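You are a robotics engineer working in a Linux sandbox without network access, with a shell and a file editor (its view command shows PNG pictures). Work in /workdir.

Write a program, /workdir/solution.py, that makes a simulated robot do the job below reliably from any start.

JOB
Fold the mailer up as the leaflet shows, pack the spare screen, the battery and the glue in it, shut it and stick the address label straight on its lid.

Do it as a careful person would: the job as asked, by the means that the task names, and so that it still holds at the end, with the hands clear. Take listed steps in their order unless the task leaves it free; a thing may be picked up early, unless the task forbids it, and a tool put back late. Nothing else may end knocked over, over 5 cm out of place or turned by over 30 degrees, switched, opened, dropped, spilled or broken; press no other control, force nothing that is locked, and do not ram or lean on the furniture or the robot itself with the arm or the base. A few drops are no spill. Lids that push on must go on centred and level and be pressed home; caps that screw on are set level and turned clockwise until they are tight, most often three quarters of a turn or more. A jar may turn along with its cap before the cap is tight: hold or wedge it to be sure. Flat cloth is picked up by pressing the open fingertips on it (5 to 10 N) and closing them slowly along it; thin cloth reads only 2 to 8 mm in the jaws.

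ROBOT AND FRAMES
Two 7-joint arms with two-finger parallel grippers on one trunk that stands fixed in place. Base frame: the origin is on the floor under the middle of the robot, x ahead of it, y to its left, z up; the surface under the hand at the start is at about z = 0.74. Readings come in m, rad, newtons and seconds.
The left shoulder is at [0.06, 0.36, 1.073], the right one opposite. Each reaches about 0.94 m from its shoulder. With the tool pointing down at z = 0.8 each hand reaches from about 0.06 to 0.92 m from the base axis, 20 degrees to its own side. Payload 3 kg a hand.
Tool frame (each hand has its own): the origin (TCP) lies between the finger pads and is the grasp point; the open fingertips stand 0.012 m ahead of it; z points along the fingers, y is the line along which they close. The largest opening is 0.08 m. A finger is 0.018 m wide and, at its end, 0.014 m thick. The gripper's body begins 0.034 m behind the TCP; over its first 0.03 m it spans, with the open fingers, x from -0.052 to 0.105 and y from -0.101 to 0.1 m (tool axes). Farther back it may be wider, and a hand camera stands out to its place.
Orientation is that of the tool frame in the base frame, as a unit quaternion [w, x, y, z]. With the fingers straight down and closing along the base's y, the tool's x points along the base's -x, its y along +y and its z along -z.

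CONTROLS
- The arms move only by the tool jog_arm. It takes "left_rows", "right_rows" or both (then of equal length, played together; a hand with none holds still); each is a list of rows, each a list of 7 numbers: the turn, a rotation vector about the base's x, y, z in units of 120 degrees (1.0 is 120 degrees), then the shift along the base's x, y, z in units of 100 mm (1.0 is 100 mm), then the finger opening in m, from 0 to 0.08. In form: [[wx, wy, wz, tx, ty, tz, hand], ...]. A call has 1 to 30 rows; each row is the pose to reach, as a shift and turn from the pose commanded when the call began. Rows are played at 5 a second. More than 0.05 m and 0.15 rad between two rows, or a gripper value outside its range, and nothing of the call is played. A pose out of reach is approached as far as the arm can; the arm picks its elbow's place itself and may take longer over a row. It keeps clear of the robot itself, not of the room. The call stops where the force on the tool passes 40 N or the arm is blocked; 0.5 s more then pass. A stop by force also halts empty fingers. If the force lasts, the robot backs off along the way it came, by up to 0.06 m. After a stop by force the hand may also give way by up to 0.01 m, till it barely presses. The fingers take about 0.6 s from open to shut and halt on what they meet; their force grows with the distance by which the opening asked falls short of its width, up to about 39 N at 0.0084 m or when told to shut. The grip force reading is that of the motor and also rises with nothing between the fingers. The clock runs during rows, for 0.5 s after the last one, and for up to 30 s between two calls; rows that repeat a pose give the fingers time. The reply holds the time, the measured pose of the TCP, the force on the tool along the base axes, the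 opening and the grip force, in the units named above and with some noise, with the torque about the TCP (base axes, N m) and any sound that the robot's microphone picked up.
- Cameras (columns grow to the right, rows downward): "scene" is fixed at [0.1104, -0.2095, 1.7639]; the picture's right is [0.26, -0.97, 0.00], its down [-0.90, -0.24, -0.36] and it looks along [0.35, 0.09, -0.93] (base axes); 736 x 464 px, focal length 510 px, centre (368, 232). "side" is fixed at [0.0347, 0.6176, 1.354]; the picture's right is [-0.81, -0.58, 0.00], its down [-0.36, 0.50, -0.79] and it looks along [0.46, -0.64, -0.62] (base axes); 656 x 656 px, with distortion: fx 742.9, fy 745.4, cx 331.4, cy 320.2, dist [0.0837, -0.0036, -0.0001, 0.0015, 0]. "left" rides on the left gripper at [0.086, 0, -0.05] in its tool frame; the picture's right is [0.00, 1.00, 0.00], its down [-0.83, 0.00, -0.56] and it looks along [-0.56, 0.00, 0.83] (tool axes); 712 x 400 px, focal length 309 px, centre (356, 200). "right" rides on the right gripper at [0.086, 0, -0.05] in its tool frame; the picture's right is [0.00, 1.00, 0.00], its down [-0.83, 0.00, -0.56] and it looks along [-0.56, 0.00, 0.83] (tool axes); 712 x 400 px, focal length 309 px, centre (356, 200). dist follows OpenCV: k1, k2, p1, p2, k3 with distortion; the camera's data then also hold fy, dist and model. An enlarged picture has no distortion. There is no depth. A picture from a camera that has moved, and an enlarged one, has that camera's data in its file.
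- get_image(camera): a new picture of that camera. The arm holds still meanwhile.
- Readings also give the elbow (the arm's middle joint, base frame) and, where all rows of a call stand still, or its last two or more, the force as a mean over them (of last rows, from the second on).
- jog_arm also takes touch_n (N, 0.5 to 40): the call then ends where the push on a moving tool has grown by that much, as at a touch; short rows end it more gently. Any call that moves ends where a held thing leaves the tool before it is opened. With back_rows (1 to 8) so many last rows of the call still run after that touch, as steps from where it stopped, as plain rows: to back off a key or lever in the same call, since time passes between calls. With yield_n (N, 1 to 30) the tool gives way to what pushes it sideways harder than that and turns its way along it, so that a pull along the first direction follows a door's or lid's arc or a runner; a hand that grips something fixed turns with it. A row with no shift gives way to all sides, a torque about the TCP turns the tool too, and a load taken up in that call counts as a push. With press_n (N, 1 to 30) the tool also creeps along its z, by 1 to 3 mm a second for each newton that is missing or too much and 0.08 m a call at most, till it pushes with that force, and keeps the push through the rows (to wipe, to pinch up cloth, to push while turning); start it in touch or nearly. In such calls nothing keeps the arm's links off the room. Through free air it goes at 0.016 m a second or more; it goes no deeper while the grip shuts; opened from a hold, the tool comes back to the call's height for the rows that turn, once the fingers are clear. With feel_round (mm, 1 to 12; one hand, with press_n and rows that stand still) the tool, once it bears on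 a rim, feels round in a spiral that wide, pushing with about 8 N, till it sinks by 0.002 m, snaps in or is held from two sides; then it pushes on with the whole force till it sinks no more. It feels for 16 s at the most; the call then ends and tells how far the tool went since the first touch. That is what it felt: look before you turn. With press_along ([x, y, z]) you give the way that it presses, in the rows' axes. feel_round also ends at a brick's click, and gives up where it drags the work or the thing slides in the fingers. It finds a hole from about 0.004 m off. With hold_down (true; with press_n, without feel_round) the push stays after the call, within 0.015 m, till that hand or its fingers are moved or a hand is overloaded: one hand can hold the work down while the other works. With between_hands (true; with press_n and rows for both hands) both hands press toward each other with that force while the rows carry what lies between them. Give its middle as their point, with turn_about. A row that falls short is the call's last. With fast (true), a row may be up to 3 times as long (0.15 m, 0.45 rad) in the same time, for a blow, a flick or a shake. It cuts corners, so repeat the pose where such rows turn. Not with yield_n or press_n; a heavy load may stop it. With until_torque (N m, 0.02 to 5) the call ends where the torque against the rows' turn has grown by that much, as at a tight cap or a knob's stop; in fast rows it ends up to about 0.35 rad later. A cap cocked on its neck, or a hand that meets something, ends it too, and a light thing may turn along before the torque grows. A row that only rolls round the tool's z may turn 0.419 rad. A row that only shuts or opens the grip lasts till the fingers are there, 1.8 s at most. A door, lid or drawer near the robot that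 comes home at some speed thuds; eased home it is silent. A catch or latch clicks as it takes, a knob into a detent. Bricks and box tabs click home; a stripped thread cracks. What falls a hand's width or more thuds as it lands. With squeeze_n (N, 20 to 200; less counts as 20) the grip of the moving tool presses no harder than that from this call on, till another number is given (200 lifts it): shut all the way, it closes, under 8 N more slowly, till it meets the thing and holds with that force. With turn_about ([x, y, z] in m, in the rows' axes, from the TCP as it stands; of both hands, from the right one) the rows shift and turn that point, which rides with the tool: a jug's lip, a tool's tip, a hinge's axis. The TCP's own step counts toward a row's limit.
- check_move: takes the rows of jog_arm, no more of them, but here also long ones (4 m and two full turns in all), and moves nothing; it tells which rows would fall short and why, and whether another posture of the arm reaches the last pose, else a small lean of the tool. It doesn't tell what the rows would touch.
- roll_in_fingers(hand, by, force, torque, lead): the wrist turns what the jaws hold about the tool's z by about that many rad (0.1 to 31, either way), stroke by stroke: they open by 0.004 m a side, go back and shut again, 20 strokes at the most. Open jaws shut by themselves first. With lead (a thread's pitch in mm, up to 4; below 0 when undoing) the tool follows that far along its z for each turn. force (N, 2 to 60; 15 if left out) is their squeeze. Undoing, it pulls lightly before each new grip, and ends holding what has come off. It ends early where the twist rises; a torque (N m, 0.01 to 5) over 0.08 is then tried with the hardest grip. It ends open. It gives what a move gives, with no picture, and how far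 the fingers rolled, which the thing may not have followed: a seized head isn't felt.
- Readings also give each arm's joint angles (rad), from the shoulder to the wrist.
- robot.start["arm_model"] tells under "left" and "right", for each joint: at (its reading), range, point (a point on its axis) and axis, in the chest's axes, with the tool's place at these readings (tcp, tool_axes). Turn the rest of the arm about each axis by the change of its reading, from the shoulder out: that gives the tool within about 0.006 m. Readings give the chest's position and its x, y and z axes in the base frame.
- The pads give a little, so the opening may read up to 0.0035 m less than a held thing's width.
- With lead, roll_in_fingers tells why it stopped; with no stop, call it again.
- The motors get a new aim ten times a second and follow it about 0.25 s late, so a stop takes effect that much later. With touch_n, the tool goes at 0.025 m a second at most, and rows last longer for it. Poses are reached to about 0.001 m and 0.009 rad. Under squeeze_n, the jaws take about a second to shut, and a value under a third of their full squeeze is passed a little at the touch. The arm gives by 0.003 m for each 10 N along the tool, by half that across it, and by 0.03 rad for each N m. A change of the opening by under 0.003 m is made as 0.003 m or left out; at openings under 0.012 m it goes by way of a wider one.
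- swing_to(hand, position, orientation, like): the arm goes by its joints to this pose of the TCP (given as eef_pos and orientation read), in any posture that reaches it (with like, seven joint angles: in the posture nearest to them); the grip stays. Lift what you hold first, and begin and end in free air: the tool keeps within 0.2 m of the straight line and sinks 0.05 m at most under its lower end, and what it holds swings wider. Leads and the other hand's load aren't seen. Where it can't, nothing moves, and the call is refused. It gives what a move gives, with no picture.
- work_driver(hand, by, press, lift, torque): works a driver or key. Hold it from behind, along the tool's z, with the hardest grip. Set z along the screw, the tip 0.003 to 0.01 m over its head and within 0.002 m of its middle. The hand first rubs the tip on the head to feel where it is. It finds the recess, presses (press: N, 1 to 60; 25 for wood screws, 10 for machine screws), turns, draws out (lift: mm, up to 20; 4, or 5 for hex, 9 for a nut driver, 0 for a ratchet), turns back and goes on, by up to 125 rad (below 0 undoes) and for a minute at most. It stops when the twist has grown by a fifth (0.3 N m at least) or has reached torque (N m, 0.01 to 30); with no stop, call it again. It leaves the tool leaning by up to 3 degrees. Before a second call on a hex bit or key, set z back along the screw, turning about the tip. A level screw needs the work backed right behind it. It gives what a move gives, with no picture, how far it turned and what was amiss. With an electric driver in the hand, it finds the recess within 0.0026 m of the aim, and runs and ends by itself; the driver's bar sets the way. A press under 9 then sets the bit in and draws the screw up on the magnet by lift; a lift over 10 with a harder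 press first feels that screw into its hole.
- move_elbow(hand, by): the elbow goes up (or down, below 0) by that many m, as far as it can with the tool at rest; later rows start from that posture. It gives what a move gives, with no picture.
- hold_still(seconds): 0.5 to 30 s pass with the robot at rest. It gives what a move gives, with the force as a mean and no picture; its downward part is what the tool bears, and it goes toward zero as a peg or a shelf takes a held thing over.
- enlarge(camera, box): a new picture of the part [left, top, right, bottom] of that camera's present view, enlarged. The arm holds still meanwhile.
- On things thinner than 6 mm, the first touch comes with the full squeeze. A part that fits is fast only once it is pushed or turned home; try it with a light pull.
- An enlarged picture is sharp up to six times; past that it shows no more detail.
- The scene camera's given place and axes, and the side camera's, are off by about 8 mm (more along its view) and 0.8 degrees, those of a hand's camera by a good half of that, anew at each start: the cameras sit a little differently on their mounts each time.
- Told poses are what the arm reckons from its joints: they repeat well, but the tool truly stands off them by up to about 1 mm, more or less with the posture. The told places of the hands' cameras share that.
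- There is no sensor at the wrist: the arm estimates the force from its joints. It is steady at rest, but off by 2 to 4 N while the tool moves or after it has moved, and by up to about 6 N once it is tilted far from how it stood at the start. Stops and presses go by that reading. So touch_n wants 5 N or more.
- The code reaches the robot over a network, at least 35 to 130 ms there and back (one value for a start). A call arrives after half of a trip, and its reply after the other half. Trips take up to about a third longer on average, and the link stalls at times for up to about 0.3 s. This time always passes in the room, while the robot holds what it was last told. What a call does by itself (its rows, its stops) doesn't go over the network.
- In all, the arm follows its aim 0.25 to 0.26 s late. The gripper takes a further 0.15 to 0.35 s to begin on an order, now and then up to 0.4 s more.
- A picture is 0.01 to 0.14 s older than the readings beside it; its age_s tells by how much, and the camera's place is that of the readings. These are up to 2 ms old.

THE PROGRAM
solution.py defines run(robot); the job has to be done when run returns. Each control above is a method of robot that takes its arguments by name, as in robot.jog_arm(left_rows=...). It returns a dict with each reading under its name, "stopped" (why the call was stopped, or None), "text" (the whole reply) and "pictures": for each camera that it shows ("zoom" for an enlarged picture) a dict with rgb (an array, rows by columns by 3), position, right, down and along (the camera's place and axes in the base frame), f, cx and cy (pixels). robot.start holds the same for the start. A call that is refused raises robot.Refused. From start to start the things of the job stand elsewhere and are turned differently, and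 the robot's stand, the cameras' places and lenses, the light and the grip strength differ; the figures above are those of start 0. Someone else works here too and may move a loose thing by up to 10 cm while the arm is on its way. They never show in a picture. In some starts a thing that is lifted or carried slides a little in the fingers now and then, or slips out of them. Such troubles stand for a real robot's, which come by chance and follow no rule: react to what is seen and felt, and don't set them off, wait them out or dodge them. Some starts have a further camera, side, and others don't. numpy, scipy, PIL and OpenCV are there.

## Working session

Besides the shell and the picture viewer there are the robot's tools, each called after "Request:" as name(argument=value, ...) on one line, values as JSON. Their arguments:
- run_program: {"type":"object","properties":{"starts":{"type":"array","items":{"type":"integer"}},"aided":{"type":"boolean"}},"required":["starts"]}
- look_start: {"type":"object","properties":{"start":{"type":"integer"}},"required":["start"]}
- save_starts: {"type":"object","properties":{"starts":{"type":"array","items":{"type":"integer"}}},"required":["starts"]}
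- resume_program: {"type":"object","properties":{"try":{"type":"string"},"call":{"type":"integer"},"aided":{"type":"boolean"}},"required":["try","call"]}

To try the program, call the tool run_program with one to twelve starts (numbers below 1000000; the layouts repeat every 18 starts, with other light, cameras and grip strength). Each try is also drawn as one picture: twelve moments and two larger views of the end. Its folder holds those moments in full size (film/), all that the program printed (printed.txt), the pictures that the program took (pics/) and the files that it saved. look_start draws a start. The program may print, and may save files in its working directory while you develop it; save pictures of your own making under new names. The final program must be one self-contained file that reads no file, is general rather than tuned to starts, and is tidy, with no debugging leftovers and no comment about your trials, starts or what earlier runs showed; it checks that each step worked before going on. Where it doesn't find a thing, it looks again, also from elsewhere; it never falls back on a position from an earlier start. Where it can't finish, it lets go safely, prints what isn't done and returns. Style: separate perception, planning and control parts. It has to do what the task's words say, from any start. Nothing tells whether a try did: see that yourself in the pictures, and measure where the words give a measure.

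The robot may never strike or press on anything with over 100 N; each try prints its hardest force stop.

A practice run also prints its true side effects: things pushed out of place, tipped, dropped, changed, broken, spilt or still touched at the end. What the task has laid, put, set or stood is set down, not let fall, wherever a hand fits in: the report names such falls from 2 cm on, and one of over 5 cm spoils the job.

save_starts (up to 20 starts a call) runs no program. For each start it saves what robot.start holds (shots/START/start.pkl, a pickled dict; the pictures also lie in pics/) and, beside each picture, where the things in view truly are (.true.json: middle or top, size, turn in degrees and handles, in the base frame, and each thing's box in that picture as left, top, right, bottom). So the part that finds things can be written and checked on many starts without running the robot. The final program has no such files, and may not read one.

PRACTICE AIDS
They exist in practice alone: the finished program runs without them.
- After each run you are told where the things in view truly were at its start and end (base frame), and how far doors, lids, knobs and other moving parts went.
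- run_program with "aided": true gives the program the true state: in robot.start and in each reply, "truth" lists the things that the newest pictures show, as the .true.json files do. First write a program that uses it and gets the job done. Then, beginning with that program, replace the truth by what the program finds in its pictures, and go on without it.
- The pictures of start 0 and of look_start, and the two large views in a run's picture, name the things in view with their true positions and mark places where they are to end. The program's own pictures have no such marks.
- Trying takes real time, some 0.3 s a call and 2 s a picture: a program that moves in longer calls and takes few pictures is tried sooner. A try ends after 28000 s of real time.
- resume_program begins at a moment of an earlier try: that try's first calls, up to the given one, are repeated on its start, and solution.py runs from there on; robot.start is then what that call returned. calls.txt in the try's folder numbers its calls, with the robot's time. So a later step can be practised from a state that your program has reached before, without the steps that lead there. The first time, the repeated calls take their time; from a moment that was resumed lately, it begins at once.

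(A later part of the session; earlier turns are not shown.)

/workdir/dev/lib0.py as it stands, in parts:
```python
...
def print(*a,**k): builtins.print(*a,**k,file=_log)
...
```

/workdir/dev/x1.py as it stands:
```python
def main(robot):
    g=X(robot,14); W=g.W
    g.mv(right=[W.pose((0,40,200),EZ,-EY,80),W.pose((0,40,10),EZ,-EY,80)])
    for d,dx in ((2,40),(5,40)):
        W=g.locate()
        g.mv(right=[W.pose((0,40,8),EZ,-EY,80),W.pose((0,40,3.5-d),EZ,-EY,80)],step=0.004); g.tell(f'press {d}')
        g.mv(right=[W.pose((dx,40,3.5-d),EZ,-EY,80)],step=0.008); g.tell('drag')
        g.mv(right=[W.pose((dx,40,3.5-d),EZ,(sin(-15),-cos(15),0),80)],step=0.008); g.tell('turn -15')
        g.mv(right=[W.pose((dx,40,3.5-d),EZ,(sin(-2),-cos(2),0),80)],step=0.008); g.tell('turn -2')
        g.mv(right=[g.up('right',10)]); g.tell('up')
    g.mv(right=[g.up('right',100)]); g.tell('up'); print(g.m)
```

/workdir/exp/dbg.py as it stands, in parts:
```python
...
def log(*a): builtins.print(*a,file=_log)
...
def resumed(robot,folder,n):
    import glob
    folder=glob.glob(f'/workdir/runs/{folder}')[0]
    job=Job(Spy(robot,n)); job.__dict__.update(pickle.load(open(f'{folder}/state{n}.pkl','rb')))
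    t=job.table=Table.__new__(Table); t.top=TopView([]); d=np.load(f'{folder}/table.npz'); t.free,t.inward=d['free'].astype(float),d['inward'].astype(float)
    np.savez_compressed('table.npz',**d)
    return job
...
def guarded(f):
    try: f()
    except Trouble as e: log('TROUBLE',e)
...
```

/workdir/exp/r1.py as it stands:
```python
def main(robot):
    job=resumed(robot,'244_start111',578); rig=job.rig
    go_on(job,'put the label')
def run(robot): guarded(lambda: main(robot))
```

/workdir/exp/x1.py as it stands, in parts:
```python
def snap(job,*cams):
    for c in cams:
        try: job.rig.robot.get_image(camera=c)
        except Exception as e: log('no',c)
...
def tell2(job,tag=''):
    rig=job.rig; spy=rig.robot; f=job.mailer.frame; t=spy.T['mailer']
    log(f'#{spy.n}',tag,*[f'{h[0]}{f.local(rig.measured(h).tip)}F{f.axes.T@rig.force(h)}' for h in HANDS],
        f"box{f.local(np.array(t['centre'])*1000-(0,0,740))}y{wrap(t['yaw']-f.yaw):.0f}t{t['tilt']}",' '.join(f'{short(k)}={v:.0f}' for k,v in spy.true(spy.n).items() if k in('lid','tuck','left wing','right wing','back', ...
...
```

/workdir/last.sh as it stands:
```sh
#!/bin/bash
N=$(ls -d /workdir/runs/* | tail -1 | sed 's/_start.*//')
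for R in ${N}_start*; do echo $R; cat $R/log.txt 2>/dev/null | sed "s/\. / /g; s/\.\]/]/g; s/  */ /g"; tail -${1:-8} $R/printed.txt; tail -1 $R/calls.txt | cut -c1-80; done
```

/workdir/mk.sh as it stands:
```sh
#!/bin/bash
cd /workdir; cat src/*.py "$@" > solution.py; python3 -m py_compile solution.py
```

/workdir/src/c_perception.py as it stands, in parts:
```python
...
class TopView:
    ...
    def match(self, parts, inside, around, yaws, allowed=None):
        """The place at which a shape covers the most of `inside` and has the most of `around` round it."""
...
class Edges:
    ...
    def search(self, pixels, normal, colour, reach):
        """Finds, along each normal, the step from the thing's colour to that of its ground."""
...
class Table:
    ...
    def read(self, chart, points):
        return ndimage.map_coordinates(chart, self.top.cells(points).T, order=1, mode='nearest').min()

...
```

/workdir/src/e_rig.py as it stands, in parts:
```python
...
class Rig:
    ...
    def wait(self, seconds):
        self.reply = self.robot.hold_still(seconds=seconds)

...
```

```bash
cd /workdir; sed -n 155,175p runs/248_start144/calls.txt | cut -c1-260; cat res.sh; cat exp/dbg.py | head -170
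```

```text
155 259.2 s get_image
156 259.3 s get_image
157 262.3 s jog_arm
158 267.5 s jog_arm
159 269.1 s jog_arm
160 274.3 s jog_arm
161 277.2 s jog_arm
162 280.0 s jog_arm
163 283.6 s jog_arm
164 285.6 s jog_arm
165 287.1 s swing_to
166 290.7 s swing_to
167 292.7 s jog_arm
168 292.7 s get_image
169 292.8 s get_image
170 295.2 s jog_arm
171 295.2 s get_image
172 295.3 s get_image
173 299.8 s jog_arm
174 301.4 s jog_arm
175 305.3 s jog_arm
#!/bin/bash
# res.sh folder n 'python statements'
cd /workdir; cat > exp/r1.py <<EOT
def main(robot):
    job=resumed(robot,'$1',$2); rig=job.rig
    ${3:-go_on(job,"crease the front")}
def run(robot): guarded(lambda: main(robot))
EOT
./mk.sh exp/dbg.py $4 exp/r1.py


# ---------------- development only
import builtins, pickle, time, sys
np.set_printoptions(precision=0, suppress=True, linewidth=200)
_log=open('log.txt','w',buffering=1)
def log(*a): builtins.print(*a,file=_log)
_NAMES={'front wall':'front','back wall':'back','lid':'lid','tuck flap':'tuck'}
for _s in HANDS:
    for _a,_b in (('front ear','front ear'),('back ear','back ear'),('outer wall','wall'),('wall top','rim'),('inner wall','lining'),('lid wing','wing')): _NAMES[f'{_s} {_a}']=f'{_s} {_b}'
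def short(n): return {'front':'F','back':'B','lid':'LID','tuck':'T'}.get(n) or n[0].upper()+{'front ear':'fe','back ear':'be','wall':'ow','rim':'top','lining':'iw','wing':'wing'}[n.split(' ',1)[1]]
def arm_balls(model,q,side):
    R=np.eye(3); t=np.zeros(3); P=[]; Ax=[]
    for p,a,d in zip(np.array(model['point']),np.array(model['axis']),np.array(q)-model['at']):
        P.append(R@p+t); Ax.append(R@a); Rj=turn(a,np.degrees(d)); t=t+R@(p-Rj@p); R=R@Rj
    tcp=R@np.array(model['tcp'])+t; up=unit(P[6]-tcp); w=P[5]; f=Ax[4]*np.sign(Ax[4]@(P[3]-w)); s=-Ax[5]*side
    caps={'elbow':(P[3]-Ax[3]*0.06,P[3]+Ax[3]*0.06,0.06),'fore':(w+f*0.36,w+f*0.2,0.06),'blade':(w+f*0.2+s*0.06,w+s*0.085,0.042),'l6':(w+s*0.05,w-s*0.0,0.055),'l7':(tcp+up*0.11,tcp+up*0.25,0.047)}
    out={k:(np.linspace(a,b,9),r) for k,(a,b,r) in caps.items()}
    y=R@np.array(model['tool_axes'])[1]; out['hand']=(np.linspace(tcp+up*0.07-y*0.075,tcp+up*0.07+y*0.075,9),0.03)
    return out
class Spy:
    """counts calls, keeps the newest truth, notes forces, joint limits and the gap between the arms"""
    def __init__(s,robot,n=0):
        s.robot=robot; s.start=robot.start; s.Refused=robot.Refused; s.n=n; s.T={}; s.fresh={}; s.fmax=0; s.gap=(999,''); s.lim=(9,''); s.last=robot.start
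        s.arms=robot.start.get('arm_model') or pickle.load(open('/workdir/shots/0/start.pkl','rb'))['arm_model']
    def __getattr__(s,name):
        def call(**k):
            r=getattr(s.robot,name)(**k); s.n+=1
            for t in r.get('truth',[]): s.T[t['name']]=t; s.fresh[t['name']]=s.n
            if r.get('stopped'): log(f'  #{s.n} STOP',r['stopped'][:130])
            if name!='check_move' and 'out of reach' in r['text']: log(f'  #{s.n}',[l[:200] for l in r['text'].split('\n') if 'reach' in l])
            for l in r['text'].split('\n'):
                if 'heard' in l: log(f'  #{s.n}',l[:80])
            if 'left_eef_pos' in r:
                s.last=r; s.fmax=max(s.fmax,*[norm(r[h+'_contact_force']) for h in HANDS])
                a,b=(arm_balls(s.arms[h],r[h+'_joint angles'],g) for h,g in (('left',1),('right',-1)))
                s.gap=min(s.gap,*[(round(1000*(np.linalg.norm(A[:,None]-B,axis=2).min()-ra-rb)),f'{i}/{j}#{s.n}') for i,(A,ra) in a.items() for j,(B,rb) in b.items()])
                for h in HANDS:
                    q=np.array(r[h+'_joint angles']); lo,hi=np.array(s.arms[h]['range']).T; m=np.minimum(q-lo,hi-q); s.lim=min(s.lim,(round(float(m.min()),2),f'{h[0]}q{m.argmin()+1}#{s.n}'))
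            if TRACE and name in('jog_arm','hold_still'): log(f'    #{s.n}',*[f'{h[0]}F{np.array(r[h+"_contact_force"])}o{r[h+"_opening"]*1000:.0f}' for h in HANDS],s.angles(s.n))
            return r
        return call
    def true(s,since): return {_NAMES[n[7:]]:t['now'] for n,t in s.T.items() if 'now' in t and s.fresh[n]>=since}
    def angles(s,since): return ' '.join(f'{short(k)}={v:.0f}' for k,v in s.true(since).items() if abs(v)>1.5)
TRACE=False
Rig.joints=lambda s,h: list(s.reply[h+'_joint angles'])
_look=Job.look; _track=track; _shares=[]
def track(*a,**k):
    r=_track(*a,**k); _shares.append(0 if r is None else filling(r,a[1],'card')); return r
def look(self,*a,**k):
    choices=list(self.unsure); unsure={n for o in choices for d in o for n in d}; before=self.mailer; _look(self,*a,**k); spy=self.rig.robot; m=self.mailer; T=spy.true(spy.n-8); t=spy.T.get('mailer')
    s=f"#{spy.n} look {m['x']:.0f},{m['y']:.0f},{wrap(m['yaw']):.0f} s{_shares[-1]:.2f}"
    if t and spy.fresh['mailer']>=spy.n-8: s+=f" err {m['x']-t['centre'][0]*1000:.0f},{m['y']-t['centre'][1]*1000:.0f},{wrap(m['yaw']-t['yaw']):.0f}"+(f" tilt{t['tilt']}" if t['tilt'] else '')
    s+=' '+' '.join(f'{short(k)}={m[k]:.0f}'+(f'({T[k]:.0f})' if k in T else '') for k in PANELS if k in m and (k in unsure or (k in T and abs(T[k]-m[k])>5)))
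    s+=f' |F{spy.fmax:.0f}'+(f' gap{spy.gap}' if spy.gap[0]<30 else '')+(f' lim{spy.lim}' if spy.lim[0]<0.15 else ''); spy.fmax=0; spy.gap=(999,''); spy.lim=(9,'')
    if m['tuck']>45 and m['lid']<0 and m['left wing']>60: s+=' in '+','.join('%.2f'%filling(Thing(block(*ITEM_SIZES[n]),dict(z=STOWAGE[n].floor)).at(m.frame),self.views,ITEM_COLOURS[n]) for n in STOWAGE)
    log(s); self.saved[spy.n]=pickle.dumps({k:v for k,v in self.__dict__.items() if k in('mailer','label','crosswise','square','items','cameras','busy','lid_home')})
    open(f'state{spy.n}.pkl','wb').write(self.saved[spy.n]); pickle.dump((before,choices,T,t),open(f'truth{spy.n}.pkl','wb'))
Job.look=look; Job.saved={}
def _announce(name):
    f=getattr(Job,name)
    def g(self,*a,**k):
        log(f'#{self.rig.robot.n} {name}',*[x for x in a if isinstance(x,(str,int))]); return f(self,*a,**k)
    setattr(Job,name,g)
for _n in list(Job.__dict__):
    if _n.split('_')[0] in('crease','straighten','raise','carry','fold','lock','set','bend','pack','shut','stick','press','peel','withdraw','drag') and _n not in('carry','press_rim','folded'): _announce(_n)
_survey=Job.survey
def survey(self):
    _survey(self); T=self.rig.robot.T
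    e=lambda b,n,p: vec(b['x']-T[n]['centre'][0]*1000,b['y']-T[n]['centre'][1]*1000,wrap(b['yaw']-T[n]['yaw'],p)) if n in T else ''
    log('survey',e(self.mailer,'mailer',360),*[e(i,n,180) for n,i in self.items.items()],e(self.label,'address label',360),'places',*[(p['x'],p['y'],round(self.table.room(p.outline()))) for p in (self.crosswise,self.square)])
    pickle.dump({k:v for k,v in self.__dict__.items() if k in('mailer','label','crosswise','square','items','cameras')},open(f'state{self.rig.robot.n}.pkl','wb'))
    t=self.table; np.savez_compressed('table.npz',free=t.free.astype('f2'),inward=t.inward.astype('f2'))
Job.survey=survey
_update=Job.update
def update(self,name,seen):
    d=_update(self,name,seen); spy=self.rig.robot; t=spy.T.get(name); i=self.items[name]
    e=vec(i['x']-t['centre'][0]*1000,i['y']-t['centre'][1]*1000,wrap(i['yaw']-t['yaw'],180)) if t else vec(0,0,0)
    if d>15 or abs(e).max()>7: log(f'located #{spy.n} {name} moved {d:.0f} err',e)
    return d
Job.update=update
import types
_m=sys.modules.setdefault('jobmod',types.ModuleType('jobmod'))
for _c in (Thing,Part,Camera): _c.__module__='jobmod'; setattr(_m,_c.__name__,_c)
_run=run
def run(robot): guarded(lambda: _run(Spy(robot)))
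RESUME=None
def resumed(robot,folder,n):
    import glob
    folder=glob.glob(f'/workdir/runs/{folder}')[0]
    job=Job(Spy(robot,n)); job.__dict__.update(pickle.load(open(f'{folder}/state{n}.pkl','rb')))
    t=job.table=Table.__new__(Table); t.top=TopView([]); d=np.load(f'{folder}/table.npz'); t.free,t.inward=d['free'].astype(float),d['inward'].astype(float)
    np.savez_compressed('table.npz',**d)
    return job
def tell(job,tag=''):
    rig=job.rig; spy=rig.robot; f=job.mailer.frame; t=spy.T['mailer']
    log(f'#{spy.n}',tag,*[f'{h[0]}e{f.local(rig.measured(h).tip)-f.local(rig.aim[h].tip)}F{f.axes.T@rig.force(h)}o{rig.measured(h).opening:.1f}g{rig.reply[h+"_gripper_force"]:.0f}' for h in HANDS if norm(rig.force(h))>5.5],
        f"box{f.local(np.array(t['centre'])*1000-(0,0,740))}y{wrap(t['yaw']-f.yaw):.0f}t{t['tilt']}",spy.angles(spy.n),f'gap{spy.gap}' if spy.gap[0]<40 else ''); spy.gap=(999,'')
def go_on(job,first):
    S=job.steps(); job.look()
    for s in S[[i for i,s in enumerate(S) if first in s.name][0]:]: job.achieve(s)
    log('ALL DONE')
_fl=find_laid_label
def find_laid_label(parts,frame,*a):
    r=_fl(parts,frame,*a)
    if r: log('laid',np.round(frame.local(r.frame.origin)[:2]),round(r['yaw']-frame.yaw,1))
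    return r
def guarded(f):
    try: f()
    except Trouble as e: log('TROUBLE',e)
def traced(job):
    move=job.rig.move
    def m(*a,**k):
        try: return move(*a,**k)
        finally: tell(job,' '.join(f'{h[0]}{job.mailer.frame.side(h).local(k[h][-1].tip)}' for h in HANDS if h in k))
    job.rig.move=m
def q(rig,tag=''): log(tag,*[f"{h[0]}{np.round(np.array(rig.joints(h))*100)}" for h in HANDS])
def probe(job,hand='left'):
    rig=job.rig; f=job.mailer.frame.side(hand); p=rig.aim[hand]
    Rig.move(rig,**{hand:[p.moved(EZ*max(0,120-p.tip[2])),f.pose((30,-90,110),vec(0.2,-0.3,1),-EY,30)]}); tell(job,'probe')
def qtraced(job,*hands):
    move=job.rig.move
    def m(*a,**k):
        try: return move(*a,**k)
        finally: log(f'#{job.rig.robot.n}',*[f"{h[0]}{job.mailer.frame.side(h).local(k[h][-1].tip)}q{np.round(np.array(job.rig.joints(h))*100)}".replace('.','') for h in hands if h in k])
    job.rig.move=m
_plh=Job.press_lining_home
def plh(self,hand):
    _plh(self,hand); T=self.rig.robot.true(self.rig.robot.n); log('rim %s/%s'%tuple(round(T.get(f'{hand} {p}',-1)) for p in('rim','lining')))
Job.press_lining_home=plh
def ears(job):
    """F and B from the ears' true middles"""
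    spy=job.rig.robot; t=spy.T['mailer']; f=Frame(t['centre'][0]*1000,t['centre'][1]*1000,t['yaw']); out=''
    for w,s in (('front',-1),('back',1)):
        P=[f.local(np.array(spy.T[n]['centre'])*1000-(0,0,740)) for h in HANDS if spy.fresh.get(n:=f'mailer {h} {w} ear',0)>=spy.n]
        if P: p=np.mean(P,axis=0); out+=f' {w[0].upper()}~{np.degrees(np.arctan2(p[2]-1.5,s*p[1]-49))-35.4:.0f}'
    return out
def stepwise(job,**k):
    """every pose of a move in a call of its own"""
    move=job.rig.move
    def m(**k):
        P={h:k.pop(h) for h in HANDS if h in k}
        for i in range(max(map(len,P.values()))):
            try: move(**{h:[p[min(i,len(p)-1)]] for h,p in P.items()},**k)
            finally: tell(job,' '.join(f'{h[0]}{job.mailer.frame.side(h).local(p[min(i,len(p)-1)].tip)}' for h,p in P.items())+ears(job))
    job.rig.move=m
def label_traced(job):
    move=job.rig.move
    def m(*a,**k):
        try: return move(*a,**k)
        finally:
            rig=job.rig; spy=rig.robot; t=spy.T.get('address label'); f=job.label.frame if rig.aim['right'].tip[1]<-200 else job.mailer.frame
            log(f'#{spy.n}',*[f"{h[0]}{f.local(rig.measured(h).tip)}o{rig.measured(h).opening:.1f}F{f.axes.T@rig.force(h)}" for h in HANDS if h in k],
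                t and spy.fresh['address label']==spy.n and f"label {np.round(f.local(np.array(t['centre'])*1000-(0,0,740)),1).tolist()} y{wrap(t['yaw']-f.yaw):.0f} t{t['tilt']}",f'gap{spy.gap}' if spy.gap[0]<40 else ''); spy.gap=(999,'')
    job.rig.move=m
```

```bash
cd /workdir; python3 exp/brief2.py | cut -c1-420; cat exp/x1.py
```

```text
== 248_start134 #39 spare screen moved 71 | 3 laid [-2.  1.] 0.5 | The mailer is folded, packed, shut and labelled.
== 248_start135  | 3 laid [-1.  3.] 0.2 | The mailer is folded, packed, shut and labelled.
== 248_start136 AGAIN carry_by_corners@163; AGAIN carry_by_corners@194; #730 ['right hand out of reach, approached as far as the arm can: row 6 (row 6: joint 5 at; withdraw#730 | 4 laid [ 0. -1.] 1.3 | The mailer is folded, packed, shut and labelled.
== 248_start137  | 3 laid [-3.  2.] -1.1 | The mailer is folded, packed, shut and labelled.
== 248_start138  | 4 laid [-2. -1.] -0.4 | The mailer is folded, packed, shut and labelled.
== 248_start139  | 3 laid [-1.  1.] 1.0 | The mailer is folded, packed, shut and labelled.
== 248_start140  | 3 laid [-2.  1.] -0.7 | The mailer is folded, packed, shut and labelled.
== 248_start141  | 4 laid [ 2. -2.] 0.8 | The mailer is folded, packed, shut and labelled.
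== 248_start142 withdraw#557; AGAIN pack glue@569 | 3 laid [-3. -1.] -0.4 | The mailer is folded, packed, shut and labelled.
== 248_start143  | 3 laid [-0.  0.] -0.1 | The mailer is folded, packed, shut and labelled.
== 248_start144 [STOP161 row 11 (left): passed its limit at 40 N]; withdraw#161; AGAIN fold_back@192; AGAIN fold_back@212; [STOP216 row 10 (left): passed its limit at 45 N]; withdraw#216; {#228 look 493,-36,-0 s0.90 err 1,1,-0 tilt1 B=43(59) LID=19(1) T=17(49) |F27}; AGAIN fold_back@228; [STOP232 row 10 (left): passed its limit at 48 N]; withdraw#232; {#244 look 495,-46,-0 s0.92 err 1,0,-0 tilt1 B=48(58) LID=24(1) T=
== 248_start145  | 3 laid [-2.  2.] -0.6 | The mailer is folded, packed, shut and labelled.
def snap(job,*cams):
    for c in cams:
        try: job.rig.robot.get_image(camera=c)
        except Exception as e: log('no',c)
def zoom(job,cam,half=90):
    r=job.rig.robot.start['pictures'].get(cam) if 'pictures' in job.rig.robot.start else None
    try: p=job.rig.robot.get_image(camera=cam)['pictures'][cam]
    except Exception as e: log('no',cam); return
    P=job.mailer.frame.point((0,0,70))/1000+TABLE_TOP-np.array(p['position'])
    u=p['cx']+p['f']*(P@p['right'])/(P@p['along']); v=p['cy']+p['f']*(P@p['down'])/(P@p['along'])
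    job.rig.robot.enlarge(camera=cam,box=[int(u-half),int(v-half),int(u+half),int(v+half)])
def tell2(job,tag=''):
    rig=job.rig; spy=rig.robot; f=job.mailer.frame; t=spy.T['mailer']
    log(f'#{spy.n}',tag,*[f'{h[0]}{f.local(rig.measured(h).tip)}F{f.axes.T@rig.force(h)}' for h in HANDS],
        f"box{f.local(np.array(t['centre'])*1000-(0,0,740))}y{wrap(t['yaw']-f.yaw):.0f}t{t['tilt']}",' '.join(f'{short(k)}={v:.0f}' for k,v in spy.true(spy.n).items() if k in('lid','tuck','left wing','right wing','back','right rim','right wall')),f'gap{spy.gap}' if spy.gap[0]<60 else ''); spy.gap=(999,'')
def slow_swing(job,a,b,d=2):
    rig,frame=job.rig,job.mailer.frame
    lids, tucks = (-63, -45, -20, 0, 25, 45, 53, 60), (61, 80, 90, 95, 105, 115, 118, 115)
    for lid in range(a,b+1,d):
        try: rig.go('left',lid_swing(frame, lid, np.interp(lid, lids, tucks)))
        finally: tell2(job,lid)
```

```bash
cd /workdir; ./res.sh '248_start144' 157 "stepwise(job); job.fold_back(); job.look()"; grep -n "def nose" -B3 -A14 src/d2_poses.py; sed -n 1,50p src/d2_poses.py
```

```text
32-    return frame.pose(vec(*point) - across * distance, nod @ lean(out, tilt), nod @ camera, opening)
33-
34-
35:def nose(frame, point, out, tilt=0):
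36-    """Both fingertips side by side, with their inner edges at the point."""
37-    across = out * cos(tilt) - EZ * sin(tilt)
38-    return frame.pose(vec(*point) + 8.5 * across, lean(out, tilt), across, 60)
39-
40-
41-def fingertip(frame, point, up, camera, opening, along, ahead):
42-    """A hand with a given spot of its tips at the point: `ahead` toward the camera and `along` the jaws.
43-    It is raised as far as the tips need to clear flat card."""
44-    up = unit(up)
45-    camera = unit(camera - up * (up @ camera))
46-    pose = frame.pose(vec(*point) - camera * ahead - np.cross(up, camera) * along, up, camera, opening)
47-    lowest = pose.tip[2] - abs(pose.axes[2, :2]) @ (9, opening / 2 + FINGER)
48-    return pose.moved(max(0, CARD + 1.5 - lowest) * EZ)
49-


# ======================================================================================================
# Planning: the poses of the hands
# ======================================================================================================

FINGER = 13.3
HOME_POSTURE = (0.2, 0.0, 0.0, 2.3, 0.0, 0.9, -1.4)


def home_pose(hand):
    return WORLD.pose(vec(450, 0, 330) + 270 * OUTWARD[hand], EZ, OUTWARD[hand], 80)


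def survey_pose(hand, shift=0.0):
    return WORLD.pose(vec(380 + shift, 0, 450) + (300 + shift) * OUTWARD[hand], lean(EX, 10), -EX, 80)


def look_pose(hand, mailer, ahead=0):
    """High beside the mailer, with the camera looking in at it."""
    low, high = (-80, 350) if hand == 'left' else (-250, 170)
    middle = np.clip(mailer.frame.point((0, 25, 0)), (400, low, 0), (600, high, 0))
    return WORLD.pose(middle + 175 * OUTWARD[hand] + vec(ahead, 0, 300), EZ, OUTWARD[hand], 80)


def jaw(frame, point, tilt, opening, out=EX, camera=-EY, inner=False, forward=0):
    """Jaws that close along `out` and lean that way. The point is the tip of the outer finger's pad, or with
    `inner` that of the inner finger's back."""
    nod = turn(EX, forward)
    across = nod @ (out * cos(tilt) - EZ * sin(tilt))
    distance = -opening / 2 - FINGER if inner else opening / 2
    return frame.pose(vec(*point) - across * distance, nod @ lean(out, tilt), nod @ camera, opening)


def nose(frame, point, out, tilt=0):
    """Both fingertips side by side, with their inner edges at the point."""
    across = out * cos(tilt) - EZ * sin(tilt)
    return frame.pose(vec(*point) + 8.5 * across, lean(out, tilt), across, 60)


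def fingertip(frame, point, up, camera, opening, along, ahead):
    """A hand with a given spot of its tips at the point: `ahead` toward the camera and `along` the jaws.
    It is raised as far as the tips need to clear flat card."""
    up = unit(up)
    camera = unit(camera - up * (up @ camera))
    pose = frame.pose(vec(*point) - camera * ahead - np.cross(up, camera) * along, up, camera, opening)
    lowest = pose.tip[2] - abs(pose.axes[2, :2]) @ (9, opening / 2 + FINGER)
    return pose.moved(max(0, CARD + 1.5 - lowest) * EZ)
```

Request:
resume_program(try="runs/248_start144", call=157, aided=true)

```text
start 144: the program ran to its end; ended at 342 s after 55 calls; force stops 0; side effects: none; picture: runs/249_start144/film.png
truly, at the start (base frame, m): mailer middle [0.383, -0.259, 0.741], turned -79.0 degrees; spare screen middle [0.617, 0.084, 0.748], turned 152.0 degrees; mailer inside top [0.387, -0.258, 0.743], turned -79.0 degrees; battery middle [0.368, 0.312, 0.748], turned -76.0 degrees; glue middle [0.512, 0.228, 0.749], turned -170.0 degrees; address label middle [0.559, -0.475, 0.815], turned -72.0 degrees; label feeder middle [0.598, -0.463, 0.777], turned -72.0 degrees; mailer right back ear middle [0.482, -0.348, 0.741], turned to 0.0 degrees (shut 90.0, open 0.0); mailer right wall top middle [0.413, -0.413, 0.741], turned to -0.0 degrees (shut 90.0, open 0.0); mailer right inner wall middle [0.419, -0.447, 0.741], turned to -0.0 degrees (shut 90.0, open 0.0); mailer right lid wing middle [0.56, -0.327, 0.741], turned to 0.0 degrees (shut 90.0, open 0.0); mailer right outer wall middle [0.406, -0.378, 0.741], turned to -0.0 degrees (shut 90.0, open 0.0); mailer back wall middle [0.463, -0.243, 0.741], turned to -0.0 degrees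 (shut 90.0, open 0.0); mailer right front ear middle [0.325, -0.378, 0.741], turned to -0.0 degrees (shut 90.0, open 0.0); mailer lid middle [0.542, -0.228, 0.741], turned to -0.0 degrees (shut 90.0, open 0.0); mailer left lid wing middle [0.522, -0.13, 0.741], turned to 0.0 degrees (shut 90.0, open 0.0)
truly, at the end (base frame, m): mailer middle [0.49, -0.034, 0.741], turned -1.0 degrees; spare screen middle [0.683, 0.3, 0.748], turned 180.0 degrees; mailer inside top [0.49, -0.03, 0.743], turned -1.0 degrees; battery middle [0.443, 0.46, 0.748], turned 0.0 degrees; glue middle [0.622, 0.439, 0.749], turned 180.0 degrees; address label middle [0.559, -0.475, 0.815], turned -72.0 degrees; mailer tuck flap middle [0.49, 0.001, 0.929], turned to 14.6 degrees (shut 90.0, open 0.0); mailer lid middle [0.491, 0.012, 0.854], turned to 1.5 degrees (shut 90.0, open 0.0); mailer left lid wing middle [0.39, 0.013, 0.853], turned to 0.3 degrees (shut 90.0, open 0.0); mailer front wall middle [0.489, -0.114, 0.751], turned to 17.0 degrees (shut 90.0, open 0.0); mailer right lid wing middle [0.591, 0.011, 0.853], turned to 0.1 degrees (shut 90.0, open 0.0); mailer left front ear middle [0.383, -0.112, 0.751], turned to 0.1 degrees (shut 90.0, open 0.0); label feeder middle [0.598, -0.463, 0.777], turned -72.0 degrees; mailer right front ear middle [0.596, -0.114, 0.751], turned to 0.0 degrees (shut 90.0, open 0.0); mailer left back ear middle [0.386, 0.023, 0.773], turned to -20.8 degrees (shut 90.0, open 0.0); mailer back wall middle [0.491, 0.014, 0.774], turned to 90.8 degrees (shut 90.0, open 0.0)
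truly, parts that move: mailer right back ear turns from 90 (shut) to 0 (open) degrees: 0 at the start, -40.6 to 0.1 on the way, -20.8 at the end; mailer right wall top turns from 90 (shut) to 0 (open) degrees: -0 at the start, -0 to 0.2 on the way, 0.2 at the end; mailer right inner wall turns from 90 (shut) to 0 (open) degrees: -0 at the start, -0 to -0 on the way, -0 at the end; mailer right lid wing turns from 90 (shut) to 0 (open) degrees: 0 at the start, 0 to 0.1 on the way, 0.1 at the end; mailer right outer wall turns from 90 (shut) to 0 (open) degrees: -0 at the start, -0 to 0.3 on the way, 0.2 at the end; mailer back wall turns from 90 (shut) to 0 (open) degrees: -0 at the start, -0 to 151.2 on the way, 90.8 at the end; mailer right front ear turns from 90 (shut) to 0 (open) degrees: -0 at the start, -0 to 0.5 on the way, 0 at the end; mailer lid turns from 90 (shut) to 0 (open) degrees: -0 at the start, -0 to 13.2 on the way, 1.5 at the end
```

```bash
cd /workdir; ./last.sh 3 | cut -c1-260
```

```text
/workdir/runs/249_start144
#158 fold_back
#159 l[ 0 284 105] r[-186 -0 152] F~-17 B~-34 box[ 0 -0 2]y0t0 T=15 
#160 l[ 0 284 17] r[-186 -0 10] F~-17 B~-34 box[ 0 -0 2]y0t0 T=15 F=17 
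#161 l[ 0 284 5] r[-186 -0 -3] F~-17 B~-34 re[-0 -0 8]F[-2 -5 26]o59.8g0 box[ 0 -0 2]y0t0 T=15 F=17 
#162 l[ 0 269 5] F~-17 B~-34 re[-0 -0 8]F[-2 -6 27]o59.8g0 box[ 0 -0 2]y0t0 T=16 
#163 l[ 0 265 26] F~-17 B~-33 re[-0 -0 8]F[-0 -5 26]o59.8g0 box[ 0 -1 2]y0t0 T=19 LID=4 B=2 
#164 l[ 0 255 60] F~-17 B~-27 re[-0 -0 8]F[-1 -5 26]o59.8g0 box[ 0 -1 2]y0t0 T=22 LID=8 B=8 
#165 l[ -0 246 81] F~-17 B~-22 re[-0 -0 8]F[-1 -5 26]o59.8g0 box[ 0 -1 2]y0t0 T=23 LID=10 B=12 
#166 l[ 0 236 99] F~-15 B~-18 re[-0 -0 8]F[-2 -5 26]o59.8g1 box[ 0 -1 3]y0t0 T=23 LID=13 B=16 
#167 l[ -0 224 117] F~-14 B~-11 re[-0 -0 8]F[-1 -5 26]o59.8g0 box[ 0 -1 4]y0t0 T=24 LID=13 B=21 Low=-2 
#168 l[ 0 210 134] F~-15 B~-7 re[-0 -0 8]F[-1 -4 25]o59.8g0 box[ 0 -1 3]y0t0 T=24 LID=13 B=27 
#169 l[ 0 195 148] F~-15 B~-1 re[-0 -0 8]F[-1 -5 26]o59.8g1 box[ 0 -1 2]y0t0 T=24 LID=13 B=33 
#170 l[ 0 179 162] F~-15 B~4 re[-0 -0 8]F[-1 -4 25]o59.8g0 box[ 0 -1 2]y0t0 T=24 LID=13 B=39 
#171 l[ 0 162 173] F~-15 B~9 re[-0 -0 8]F[-1 -5 26]o59.8g0 box[ 0 -1 2]y0t0 T=24 LID=13 B=45 
#172 l[ 0 144 182] F~-17 B~14 re[-0 -0 8]F[-1 -4 26]o59.8g0 box[ 0 -1 2]y0t0 T=24 LID=13 B=51 
#173 l[ -0 125 190] F~-17 B~20 re[-0 -0 8]F[-1 -5 26]o59.8g0 box[ 0 -1 2]y0t0 T=24 LID=13 B=56 
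#174 l[ -0 106 196] F~-17 B~26 re[-0 -0 8]F[-1 -5 26]o59.8g0 box[ 0 -1 2]y0t0 T=24 LID=12 B=62 
#175 l[ -0 86 200] F~-17 B~32 re[-0 -0 8]F[-1 -5 26]o59.8g0 box[ 0 -1 2]y0t0 T=23 LID=12 B=68 
#176 l[ 0 65 202] F~-17 B~38 re[-0 0 8]F[-1 -4 26]o59.8g1 box[ 0 -1 2]y0t0 T=23 LID=11 B=75 
#177 l[ -0 45 202] F~-17 B~43 re[-0 0 8]F[-1 -4 26]o59.8g1 box[ 0 -1 2]y0t0 T=22 LID=11 B=81 
#178 l[ 0 25 199] F~-17 B~49 re[-0 0 8]F[-2 -4 26]o59.8g0 box[ 0 -1 2]y0t0 T=21 LID=10 B=87 
#179 l[ 0 5 195] F~-17 B~56 re[-0 0 8]F[-1 -5 26]o59.8g0 box[ 0 -1 2]y0t0 T=21 LID=10 B=93 
#180 l[ 0 -14 189] F~-17 B~62 re[-0 0 8]F[-1 -4 26]o59.8g1 box[ 0 -1 2]y0t0 T=21 LID=10 B=100 
#181 l[ 0 -33 181] F~-17 B~68 re[-0 0 8]F[-1 -4 26]o60.2g0 box[ 0 -1 2]y0t0 T=20 LID=9 B=106 
#182 l[ -0 -51 171] F~-17 B~74 re[-0 0 8]F[-1 -4 26]o60.2g1 box[ 0 -1 2]y0t0 T=20 LID=9 B=112 
#183 l[ -0 -67 160] F~-18 B~83 re[-0 0 8]F[-2 -4 26]o60.2g1 box[ 0 -1 2]y-1t0 T=20 F=17 LID=8 
#184 l[ -0 -34 117] F~-17 B~87 re[-0 0 8]F[-1 -4 26]o59.8g0 box[ 0 -1 2]y0t0 T=16 LID=6 B=124 
#185 l[ 0 -4 78] B~89 re[-0 1 8]F[-1 -4 26]o59.8g1 box[ 0 -1 2]y0t0 T=15 F=17 LID=5 B=126 
#186 l[ 0 24 43] F~-17 B~91 re[-0 1 8]F[-1 -3 25]o59.8g0 box[ 0 -1 1]y0t0 B=127 
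#186 press_wall_down left back
#187 l[ 0 11 29] F~-18 B~101 le[2 3 5]F[-4 7 10]o60.2g1 re[-0 1 8]F[-0 -4 25]o59.8g0 box[ 0 -1 1]y-1t0 F=17 B=142 Lbe=-8 Rbe=-8 
#189 l[ 0 8 23] F~-18 B~98 le[1 3 6]F[-5 9 15]o59.8g0 re[-0 1 8]F[-0 -4 25]o59.8g0 box[ 0 -1 1]y-1t0 F=17 B=147 Lbe=-22 Rbe=-22 
#191 l[-0 13 31] F~-18 B~92 re[-0 1 8]F[-1 -4 26]o59.8g0 box[ 0 -2 2]y-1t0 F=17 B=144 Lbe=-27 Rbe=-27 
#192 l[ 0 31 47] F~-18 B~68 re[-0 1 8]F[-1 -4 26]o59.8g0 box[ 0 -2 2]y-1t0 B=119 Lbe=-21 Rbe=-21 
#193 l[ 0 11 87] F~-18 B~69 re[-0 1 8]F[-1 -4 26]o59.8g0 box[ 0 -2 2]y-1t0 T=15 B=118 Lbe=-21 
#194 l[ -0 -8 134] F~-18 B~65 re[-0 1 8]F[-1 -3 26]o59.8g0 box[ 0 -2 2]y-1t0 T=15 B=115 Lbe=-21 
#195 l[ -0 -44 175] F~-18 B~65 re[-0 1 8]F[-1 -3 25]o59.8g0 box[ 0 -2 2]y-1t0 T=15 LID=2 B=115 Lbe=-21 
#196 l[ 0 6 195] F~-18 B~52 re[-0 1 8]F[-1 -4 25]o59.8g0 box[ 0 -1 2]y-1t0 T=15 LID=2 B=100 Lbe=-21 
#197 l[ -0 58 202] F~-18 B~44 re[-0 1 8]F[-0 -4 25]o59.8g0 box[ 0 -1 2]y-1t0 T=15 B=91 Lbe=-21 
#198 l[ 0 118 242] r[-186 -0 62] F~-18 B~44 box[ 0 -1 1]y-1t0 T=15 B=91 Lbe=-21 
#199 l[ 0 118 260] r[-186 -0 260] B~42 box[ 0 -1 1]y-1t0 T=15 B=91 Lbe=-21 Rbe=-21 
#200 l[ 0 118 280] r[-186 -0 280] B~42 box[ 0 -1 1]y-1t0 T=15 B=91 Lbe=-21 Rbe=-21 
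#203 l[ 40 303 330] r[ -39 -237 330] F~-18 B~44 box[ 0 -1 1]y-1t0 T=15 F=17 B=91 Lbe=-21 
#204 l[-110 200 300] r[-110 -150 300] F~-18 B~42 box[ 0 -1 1]y-1t0 T=15 F=17 B=91 Lbe=-21 Rbe=-21 
#207 l[-110 200 300] r[-110 -150 300] F~-18 B~42 box[ 0 -1 1]y-1t0 T=15 F=17 B=91 Lbe=-21 Rbe=-21 
#208 l[110 200 300] r[ 110 -150 300] F~-17 B~42 box[ 0 -1 1]y-1t0 T=15 F=17 B=91 Lbe=-21 Rbe=-21 
#211 l[113 200 300] r[ 111 -148 300] F~-17 B~42 box[-0 -1 1]y-0t0 T=15 F=17 B=91 Lbe=-21 Rbe=-21 
#212 l[ 44 303 330] r[ -38 -237 330] F~-18 B~44 box[-0 -1 1]y-0t0 T=15 F=17 B=91 Lbe=-21 
#212 look 490,-33,-1 s0.94 err 0,1,0 B=93(91) LID=-3(2) T=20(15) Lbe=-23(-21) Rbe=-23(-21) |F27
212 342.1 s jog_arm
```

```bash
cd /workdir; cat > exp/r1.py <<'EOT'
def main(robot):
    job=resumed(robot,'248_start144',157); rig=job.rig
    rig.wait(0.5); tell2(job,'after sweep'); snap(job,'scene','side','right','left'); tell2(job,'')
def run(robot): guarded(lambda: main(robot))
EOT
./mk.sh exp/dbg.py exp/x1.py exp/r1.py; sed -n 1,200p src/e_rig.py
```

```text
# ======================================================================================================
# Control: the arms
# ======================================================================================================

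class Rig:
    """Moves the hands through poses and takes pictures."""
    TIP_AHEAD = 12.0
    MAX_ROWS = 30
    GIVE = vec(0.15, 0.15, 0.3)     # mm for each newton, along the tool's axes

    def __init__(self, robot):
        self.robot = robot
        self.reply = robot.hold_still(seconds=0.5)
        self.aim = {hand: self.measured(hand) for hand in HANDS}
        self.clicks = 0

    def measured(self, hand):
        w, x, y, z = self.reply[hand + '_orientation']
        axes = Rotation.from_quat([x, y, z, w]).as_matrix()
        tcp = (np.array(self.reply[hand + '_eef_pos']) - TABLE_TOP) * 1000
        return Pose(tcp + self.TIP_AHEAD * axes[:, 2], axes, np.clip(self.reply[hand + '_opening'] * 1000, 0, 80))

    def force(self, hand):
        return np.array(self.reply[hand + '_contact_force'])

    def tcp(self, pose):
        return pose.tip - self.TIP_AHEAD * pose.axes[:, 2]

    def rows(self, hand, path):
        start = self.aim[hand]
        return [[*map(float, turn_between(start.axes, pose.axes) / 120),
                 *map(float, (self.tcp(pose) - self.tcp(start)) / 100), float(pose.opening) / 1000] for pose in path]

    def sampled(self, hand, poses, step):
        """The way through the poses, cut into pieces that are short enough for one row each."""
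        path, last = [], self.aim[hand]
        for pose in poses:
            spin = turn_between(last.axes, pose.axes)
            count = max(1, int(np.ceil(max(norm(pose.tip - last.tip) / step, norm(spin) / 7) - 1e-9)))
            span = min(335, norm(wrist(hand, last)), norm(wrist(hand, pose)))
            for part in np.linspace(0, 1, count + 1)[1:]:
                between = Pose(last.tip + (pose.tip - last.tip) * part, turn(spin, part) @ last.axes, pose.opening)
                path.append(kept_from_shoulder(hand, between, span))
            last = pose
        return path

    def move(self, step=32, carrying=False, exact=False, **named):
        """Takes a list of poses for either hand or both, and options of jog_arm.

        It goes on when something slips from a hand, unless that is carrying, and after a jolt to an idle hand,
        unless the move has to be exact.
        """
        paths = {hand: self.sampled(hand, named.pop(hand), step) for hand in HANDS if hand in named}
        count = max(map(len, paths.values()))
        paths = {hand: path + path[-1:] * (count - len(path)) for hand, path in paths.items()}
        interruptions = 0
        while any(paths.values()):
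            rows = {hand + '_rows': self.rows(hand, path[:self.MAX_ROWS]) for hand, path in paths.items()}
            self.jog(**rows, **named)
            self.clicks += 'click' in self.reply['text']
            short = max(norm(self.measured(hand).tip - path[:self.MAX_ROWS][-1].tip) for hand, path in paths.items())
            stopped = self.reply['stopped'] or ('out of reach' in self.reply['text'] and short > 8 and 'out of reach')
            if stopped:
                paths = self.after_stop(paths)
                interruptions += 1
                jolted = [hand for hand in HANDS if hand not in paths and f'({hand} hand)' in stopped and not exact]
                if interruptions > 4 or not (jolted or ('left the tool' in stopped and not carrying)):
                    raise Trouble('a move was cut short: ' + re.split('[;]| [(]the ', stopped)[0])
                for hand in jolted:
                    self.press_again(hand)
                continue
            for hand, path in paths.items():
                self.aim[hand] = path[:self.MAX_ROWS][-1]
                paths[hand] = path[self.MAX_ROWS:]

    def jog(self, **arguments):
        try:
            self.reply = self.robot.jog_arm(**arguments)
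        except self.robot.Refused as refusal:
            raise Trouble(f'a move was refused: {refusal}') from refusal

    def after_stop(self, paths):
        """Reckons the aims from where the hands stand and how they are loaded. Returns what is left of the paths."""
        for hand in paths:
            here = self.measured(hand)
            self.aim[hand] = here.moved(-here.axes @ (self.GIVE * (self.force(hand) @ here.axes)))
        done = min(range(min(self.MAX_ROWS, *map(len, paths.values()))),
                   key=lambda i: sum(norm(path[i].tip - self.aim[hand].tip) for hand, path in paths.items()))
        return {hand: path[done:] for hand, path in paths.items()}

    def press_again(self, hand):
        """A hand that holds the work down gives way at a jolt. This brings it back."""
        aim = self.aim[hand]
        self.after_stop({hand: [aim]})
        self.go(hand, aim, step=1.5)

    def go(self, hand, *poses, **options):
        return self.move(**{hand: list(poses)}, **options)

    def push(self, hand, *poses, **options):
        """Moves as far as the hand gets. Returns how far short of the last pose it has stopped."""
        with contextlib.suppress(Trouble):
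            self.go(hand, *poses, **options)
        return norm(self.aim[hand].tip - poses[-1].tip)

    def feel(self, hand, *poses, **options):
        """Moves gently, till the hand touches something."""
        return self.push(hand, *poses, touch_n=8, step=5, **options)

    def swing(self, hand, pose, like):
        """Goes to a pose by the joints, in the posture nearest to `like`. Returns whether it has got there."""
        x, y, z, w = map(float, Rotation.from_matrix(pose.axes).as_quat())
        try:
            self.reply = self.robot.swing_to(hand=hand, position=list(map(float, self.tcp(pose) / 1000 + TABLE_TOP)),
                                             orientation=[w, x, y, z], like=list(like))
        except self.robot.Refused:
            return False
        self.aim[hand] = self.measured(hand) if self.reply['stopped'] else pose.opened(self.aim[hand].opening)
        return not self.reply['stopped']

    def set_jaws(self, hand, opening, **options):
        self.go(hand, self.aim[hand].opened(opening), **options)

    def wait(self, seconds):
        self.reply = self.robot.hold_still(seconds=seconds)

    def picture(self, camera):
        return self.robot.get_image(camera=camera)['pictures'][camera]
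```

Request:
resume_program(try="runs/248_start144", call=160, aided=true)

```text
start 144: the program ran to its end; ended at 277 s after 6 calls; force stops 0; side effects: order mailer flap is still touched; order mailer left inner is still touched; picture: runs/250_start144/film.png
truly, at the start (base frame, m): mailer middle [0.383, -0.259, 0.741], turned -79.0 degrees; spare screen middle [0.617, 0.084, 0.748], turned 152.0 degrees; mailer inside top [0.387, -0.258, 0.743], turned -79.0 degrees; battery middle [0.368, 0.312, 0.748], turned -76.0 degrees; glue middle [0.512, 0.228, 0.749], turned -170.0 degrees; address label middle [0.559, -0.475, 0.815], turned -72.0 degrees; label feeder middle [0.598, -0.463, 0.777], turned -72.0 degrees; mailer right back ear middle [0.482, -0.348, 0.741], turned to 0.0 degrees (shut 90.0, open 0.0); mailer right wall top middle [0.413, -0.413, 0.741], turned to -0.0 degrees (shut 90.0, open 0.0); mailer right inner wall middle [0.419, -0.447, 0.741], turned to -0.0 degrees (shut 90.0, open 0.0); mailer right lid wing middle [0.56, -0.327, 0.741], turned to 0.0 degrees (shut 90.0, open 0.0); mailer right outer wall middle [0.406, -0.378, 0.741], turned to -0.0 degrees (shut 90.0, open 0.0); mailer back wall middle [0.463, -0.243, 0.741], turned to -0.0 degrees (shut 90.0, open 0.0); mailer right front ear middle [0.325, -0.378, 0.741], turned to -0.0 degrees (shut 90.0, open 0.0); mailer lid middle [0.542, -0.228, 0.741], turned to -0.0 degrees (shut 90.0, open 0.0); mailer left lid wing middle [0.522, -0.13, 0.741], turned to 0.0 degrees (shut 90.0, open 0.0)
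truly, at the end (base frame, m): mailer middle [0.49, -0.034, 0.742], turned 0.0 degrees; spare screen middle [0.683, 0.3, 0.748], turned 180.0 degrees; mailer inside top [0.49, -0.03, 0.743], turned 0.0 degrees; battery middle [0.443, 0.46, 0.748], turned 0.0 degrees; glue middle [0.622, 0.439, 0.749], turned 180.0 degrees; address label middle [0.559, -0.475, 0.815], turned -72.0 degrees; mailer left inner wall middle [0.298, -0.032, 0.741], turned to 0.5 degrees (shut 90.0, open 0.0); mailer tuck flap middle [0.489, -0.094, 0.892], turned to 20.2 degrees (shut 90.0, open 0.0); mailer left wall top middle [0.333, -0.033, 0.741], turned to -0.6 degrees (shut 90.0, open 0.0); mailer left outer wall middle [0.369, -0.033, 0.742], turned to -0.0 degrees (shut 90.0, open 0.0); mailer lid middle [0.49, -0.042, 0.838], turned to 8.9 degrees (shut 90.0, open 0.0); mailer left back ear middle [0.384, 0.002, 0.769], turned to 0.2 degrees (shut 90.0, open 0.0); mailer left front ear middle [0.383, -0.111, 0.751], turned to 0.1 degrees (shut 90.0, open 0.0); mailer left lid wing middle [0.389, -0.041, 0.837], turned to 0.3 degrees (shut 90.0, open 0.0); mailer right lid wing middle [0.59, -0.043, 0.837], turned to 0.1 degrees (shut 90.0, open 0.0); mailer front wall middle [0.489, -0.113, 0.751], turned to 17.2 degrees (shut 90.0, open 0.0)
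truly, parts that move: mailer right back ear turns from 90 (shut) to 0 (open) degrees: 0 at the start, 0 to 0 on the way, 0 at the end; mailer right wall top turns from 90 (shut) to 0 (open) degrees: -0 at the start, -0 to -0 on the way, -0 at the end; mailer right inner wall turns from 90 (shut) to 0 (open) degrees: -0 at the start, -0 to -0 on the way, -0 at the end; mailer right lid wing turns from 90 (shut) to 0 (open) degrees: 0 at the start, 0 to 0.1 on the way, 0.1 at the end; mailer right outer wall turns from 90 (shut) to 0 (open) degrees: -0 at the start, -0 to -0 on the way, -0 at the end; mailer back wall turns from 90 (shut) to 0 (open) degrees: -0 at the start, -0 to 117.1 on the way, 117.1 at the end; mailer right front ear turns from 90 (shut) to 0 (open) degrees: -0 at the start, -0 to -0 on the way, 0 at the end; mailer lid turns from 90 (shut) to 0 (open) degrees: -0 at the start, -0 to 9.3 on the way, 8.9 at the end
```

```bash
cd /workdir; ./last.sh 3 | cut -c1-260; ls runs/250_start144/pics
```

```text
/workdir/runs/250_start144
#159 after sweep l[ -0 -67 160]F[-0 -0 2] r[-186 0 5]F[-3 -5 26] box[ 0 -1 2]y0t0 T=20 LID=9 Lwing=0 Rwing=0 B=117 
#163 l[ -0 -67 160]F[-0 -0 2] r[-186 0 5]F[-3 -5 26] box[ 0 -1 2]y0t0 T=20 LID=9 Lwing=0 Rwing=0 
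166 276.8 s get_image
197_scene.json
197_scene.png
198_side.json
198_side.png
199_right.json
199_right.png
200_left.json
200_left.png
```

```bash
cd /workdir; cat > /tmp/fb.py <<'EOT'
import glob,re
n=0;bad=[]
for f in sorted(glob.glob('runs/*/log.txt')):
    if int(f[5:8])<120: continue
    L=open(f).read().split('\n')
    idx=[i for i,l in enumerate(L) if re.match(r'#\d+ fold_back$',l)]
    if not idx: continue
    n+=1
    i=idx[0]; seg=[]
    for l in L[i+1:]:
        seg.append(l)
        if ' look ' in l: break
    F=re.search(r'\|F(\d+)',seg[-1])
    if len(idx)>1 or any('STOP' in s for s in seg) or (F and int(F.group(1))>30): bad.append((f,len(idx),[s[:110] for s in seg]))
print(n)
for b in bad: print(b)
EOT
python3 /tmp/fb.py; grep -n "BLANK\b" src/b_model.py | head; sed -n 1,75p src/b_model.py
```

```text
119
('runs/158_start2/log.txt', 2, ['  #171 STOP stopped in row 16 (left hand): the force on the tool passed its limit at 40 N (the readings are fr', '#171 withdraw', '#183 look 640,-27,1 s0.96 err 1,2,1  |F15'])
('runs/248_start144/log.txt', 6, ['  #161 STOP stopped in row 11 (left hand): the force on the tool passed its limit at 40 N (the readings are fr', '#161 withdraw', '#173 look 492,-86,-0 s0.95 err 0,-0,-0 LID=-7(1) |F26'])
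114:BLANK = Thing(PANELS, dict(x=0.0, y=0.0, yaw=0.0))


# ======================================================================================================
# Models of the things
# ======================================================================================================

class Part:
    """An upright prism. A panel of the mailer also hangs from a parent, by a crease through a point along an axis."""

    def __init__(self, corners, height, parent=None, crease=None, axis=None):
        self.corners, self.height = np.array(corners, float), height
        self.parent, self.crease, self.axis = parent, crease, axis
        points, tangents = [], []
        for a, b in zip(self.corners, np.roll(self.corners, -1, axis=0)):
            count = int(norm(b - a) / 6) + 1
            points += [a + (b - a) * (k + 0.5) / count for k in range(count)]
            tangents += [unit(b - a)] * count
        self.edge, self.tangent = np.pad(points, ((0, 0), (0, 1))), np.pad(tangents, ((0, 0), (0, 1)))
        self.solid = np.array([(x, y, z) for z in (0, height) for x, y in self.corners])


CARD = 3.0


def blank_panels():
    def panel(corners, parent, crease, axis, flip=(1, 1)):
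        return Part(np.array(corners) * flip, CARD, parent, vec(*crease, CARD / 2), vec(*axis, 0))

    panels = {
        'floor': Part(rectangle(-88, 88, -49, 49), CARD),
        'front': panel(rectangle(-86.5, 86.5, -113, -49), 'floor', (0, -49), (-1, 0)),
        'back': panel(rectangle(-86.5, 86.5, 49, 114), 'floor', (0, 49), (1, 0)),
        'lid': panel(rectangle(-78.5, 78.5, 114, 208.5), 'back', (0, 114), (1, 0)),
        'tuck': panel([(-73, 208.5), (73, 208.5), (73, 248), (67, 261), (52, 267.5), (-52, 267.5), (-67, 261),
                       (-73, 248)], 'lid', (0, 208.5), (1, 0))}
    ear = [(85, 52.6), (126, 52.6), (130, 57), (130, 97), (106, 112), (85, 113)]
    lining = [(160.1, -47), (222.5, -43), (222.5, -9.5), (225.5, -9.5), (225.5, 9.5), (222.5, 9.5), (222.5, 43),
              (160.1, 47)]
    wing = [(77, 118), (90, 120), (105, 129), (120, 142), (134, 158), (134, 184), (77, 204)]
    for side, s in SIGN.items():
        for name, corners, parent, x, flip_y in (
                ('wall', rectangle(88.4, 153.1, -50.5, 50.5), 'floor', 88.4, 1),
                ('rim', rectangle(153.1, 160.1, -47.5, 47.5), side + ' wall', 153.1, 1),
                ('lining', lining, side + ' rim', 160.1, 1),
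                ('front ear', ear, 'front', 85, -1),
                ('back ear', ear, 'back', 85, 1),
                ('wing', wing, 'lid', 77, 1)):
            panels[f'{side} {name}'] = panel(corners, parent, (x * s, 0), (0, -s), (s, flip_y))
    return panels


class Thing(dict):
    """Where a thing lies: its x, y, yaw and perhaps z, and the angles of its creases under the panels' names."""

    def __init__(self, parts, state):
        super().__init__({name: 0.0 for name, part in parts.items() if part.parent}, **state)
        self.parts = parts

    def but(self, changes):
        return Thing(self.parts, {**self, **changes})

    def at(self, frame):
        return self.but(dict(x=frame.origin[0], y=frame.origin[1], yaw=frame.yaw))

    def moved(self, shift):
        return self.but(dict(x=self['x'] + shift[0], y=self['y'] + shift[1]))

    @property
    def frame(self):
        return Frame(self['x'], self['y'], self['yaw'])

    def placed(self):
        """The axes and the origin of every part, in the world."""
        places = {}
        for name, part in self.parts.items():
```

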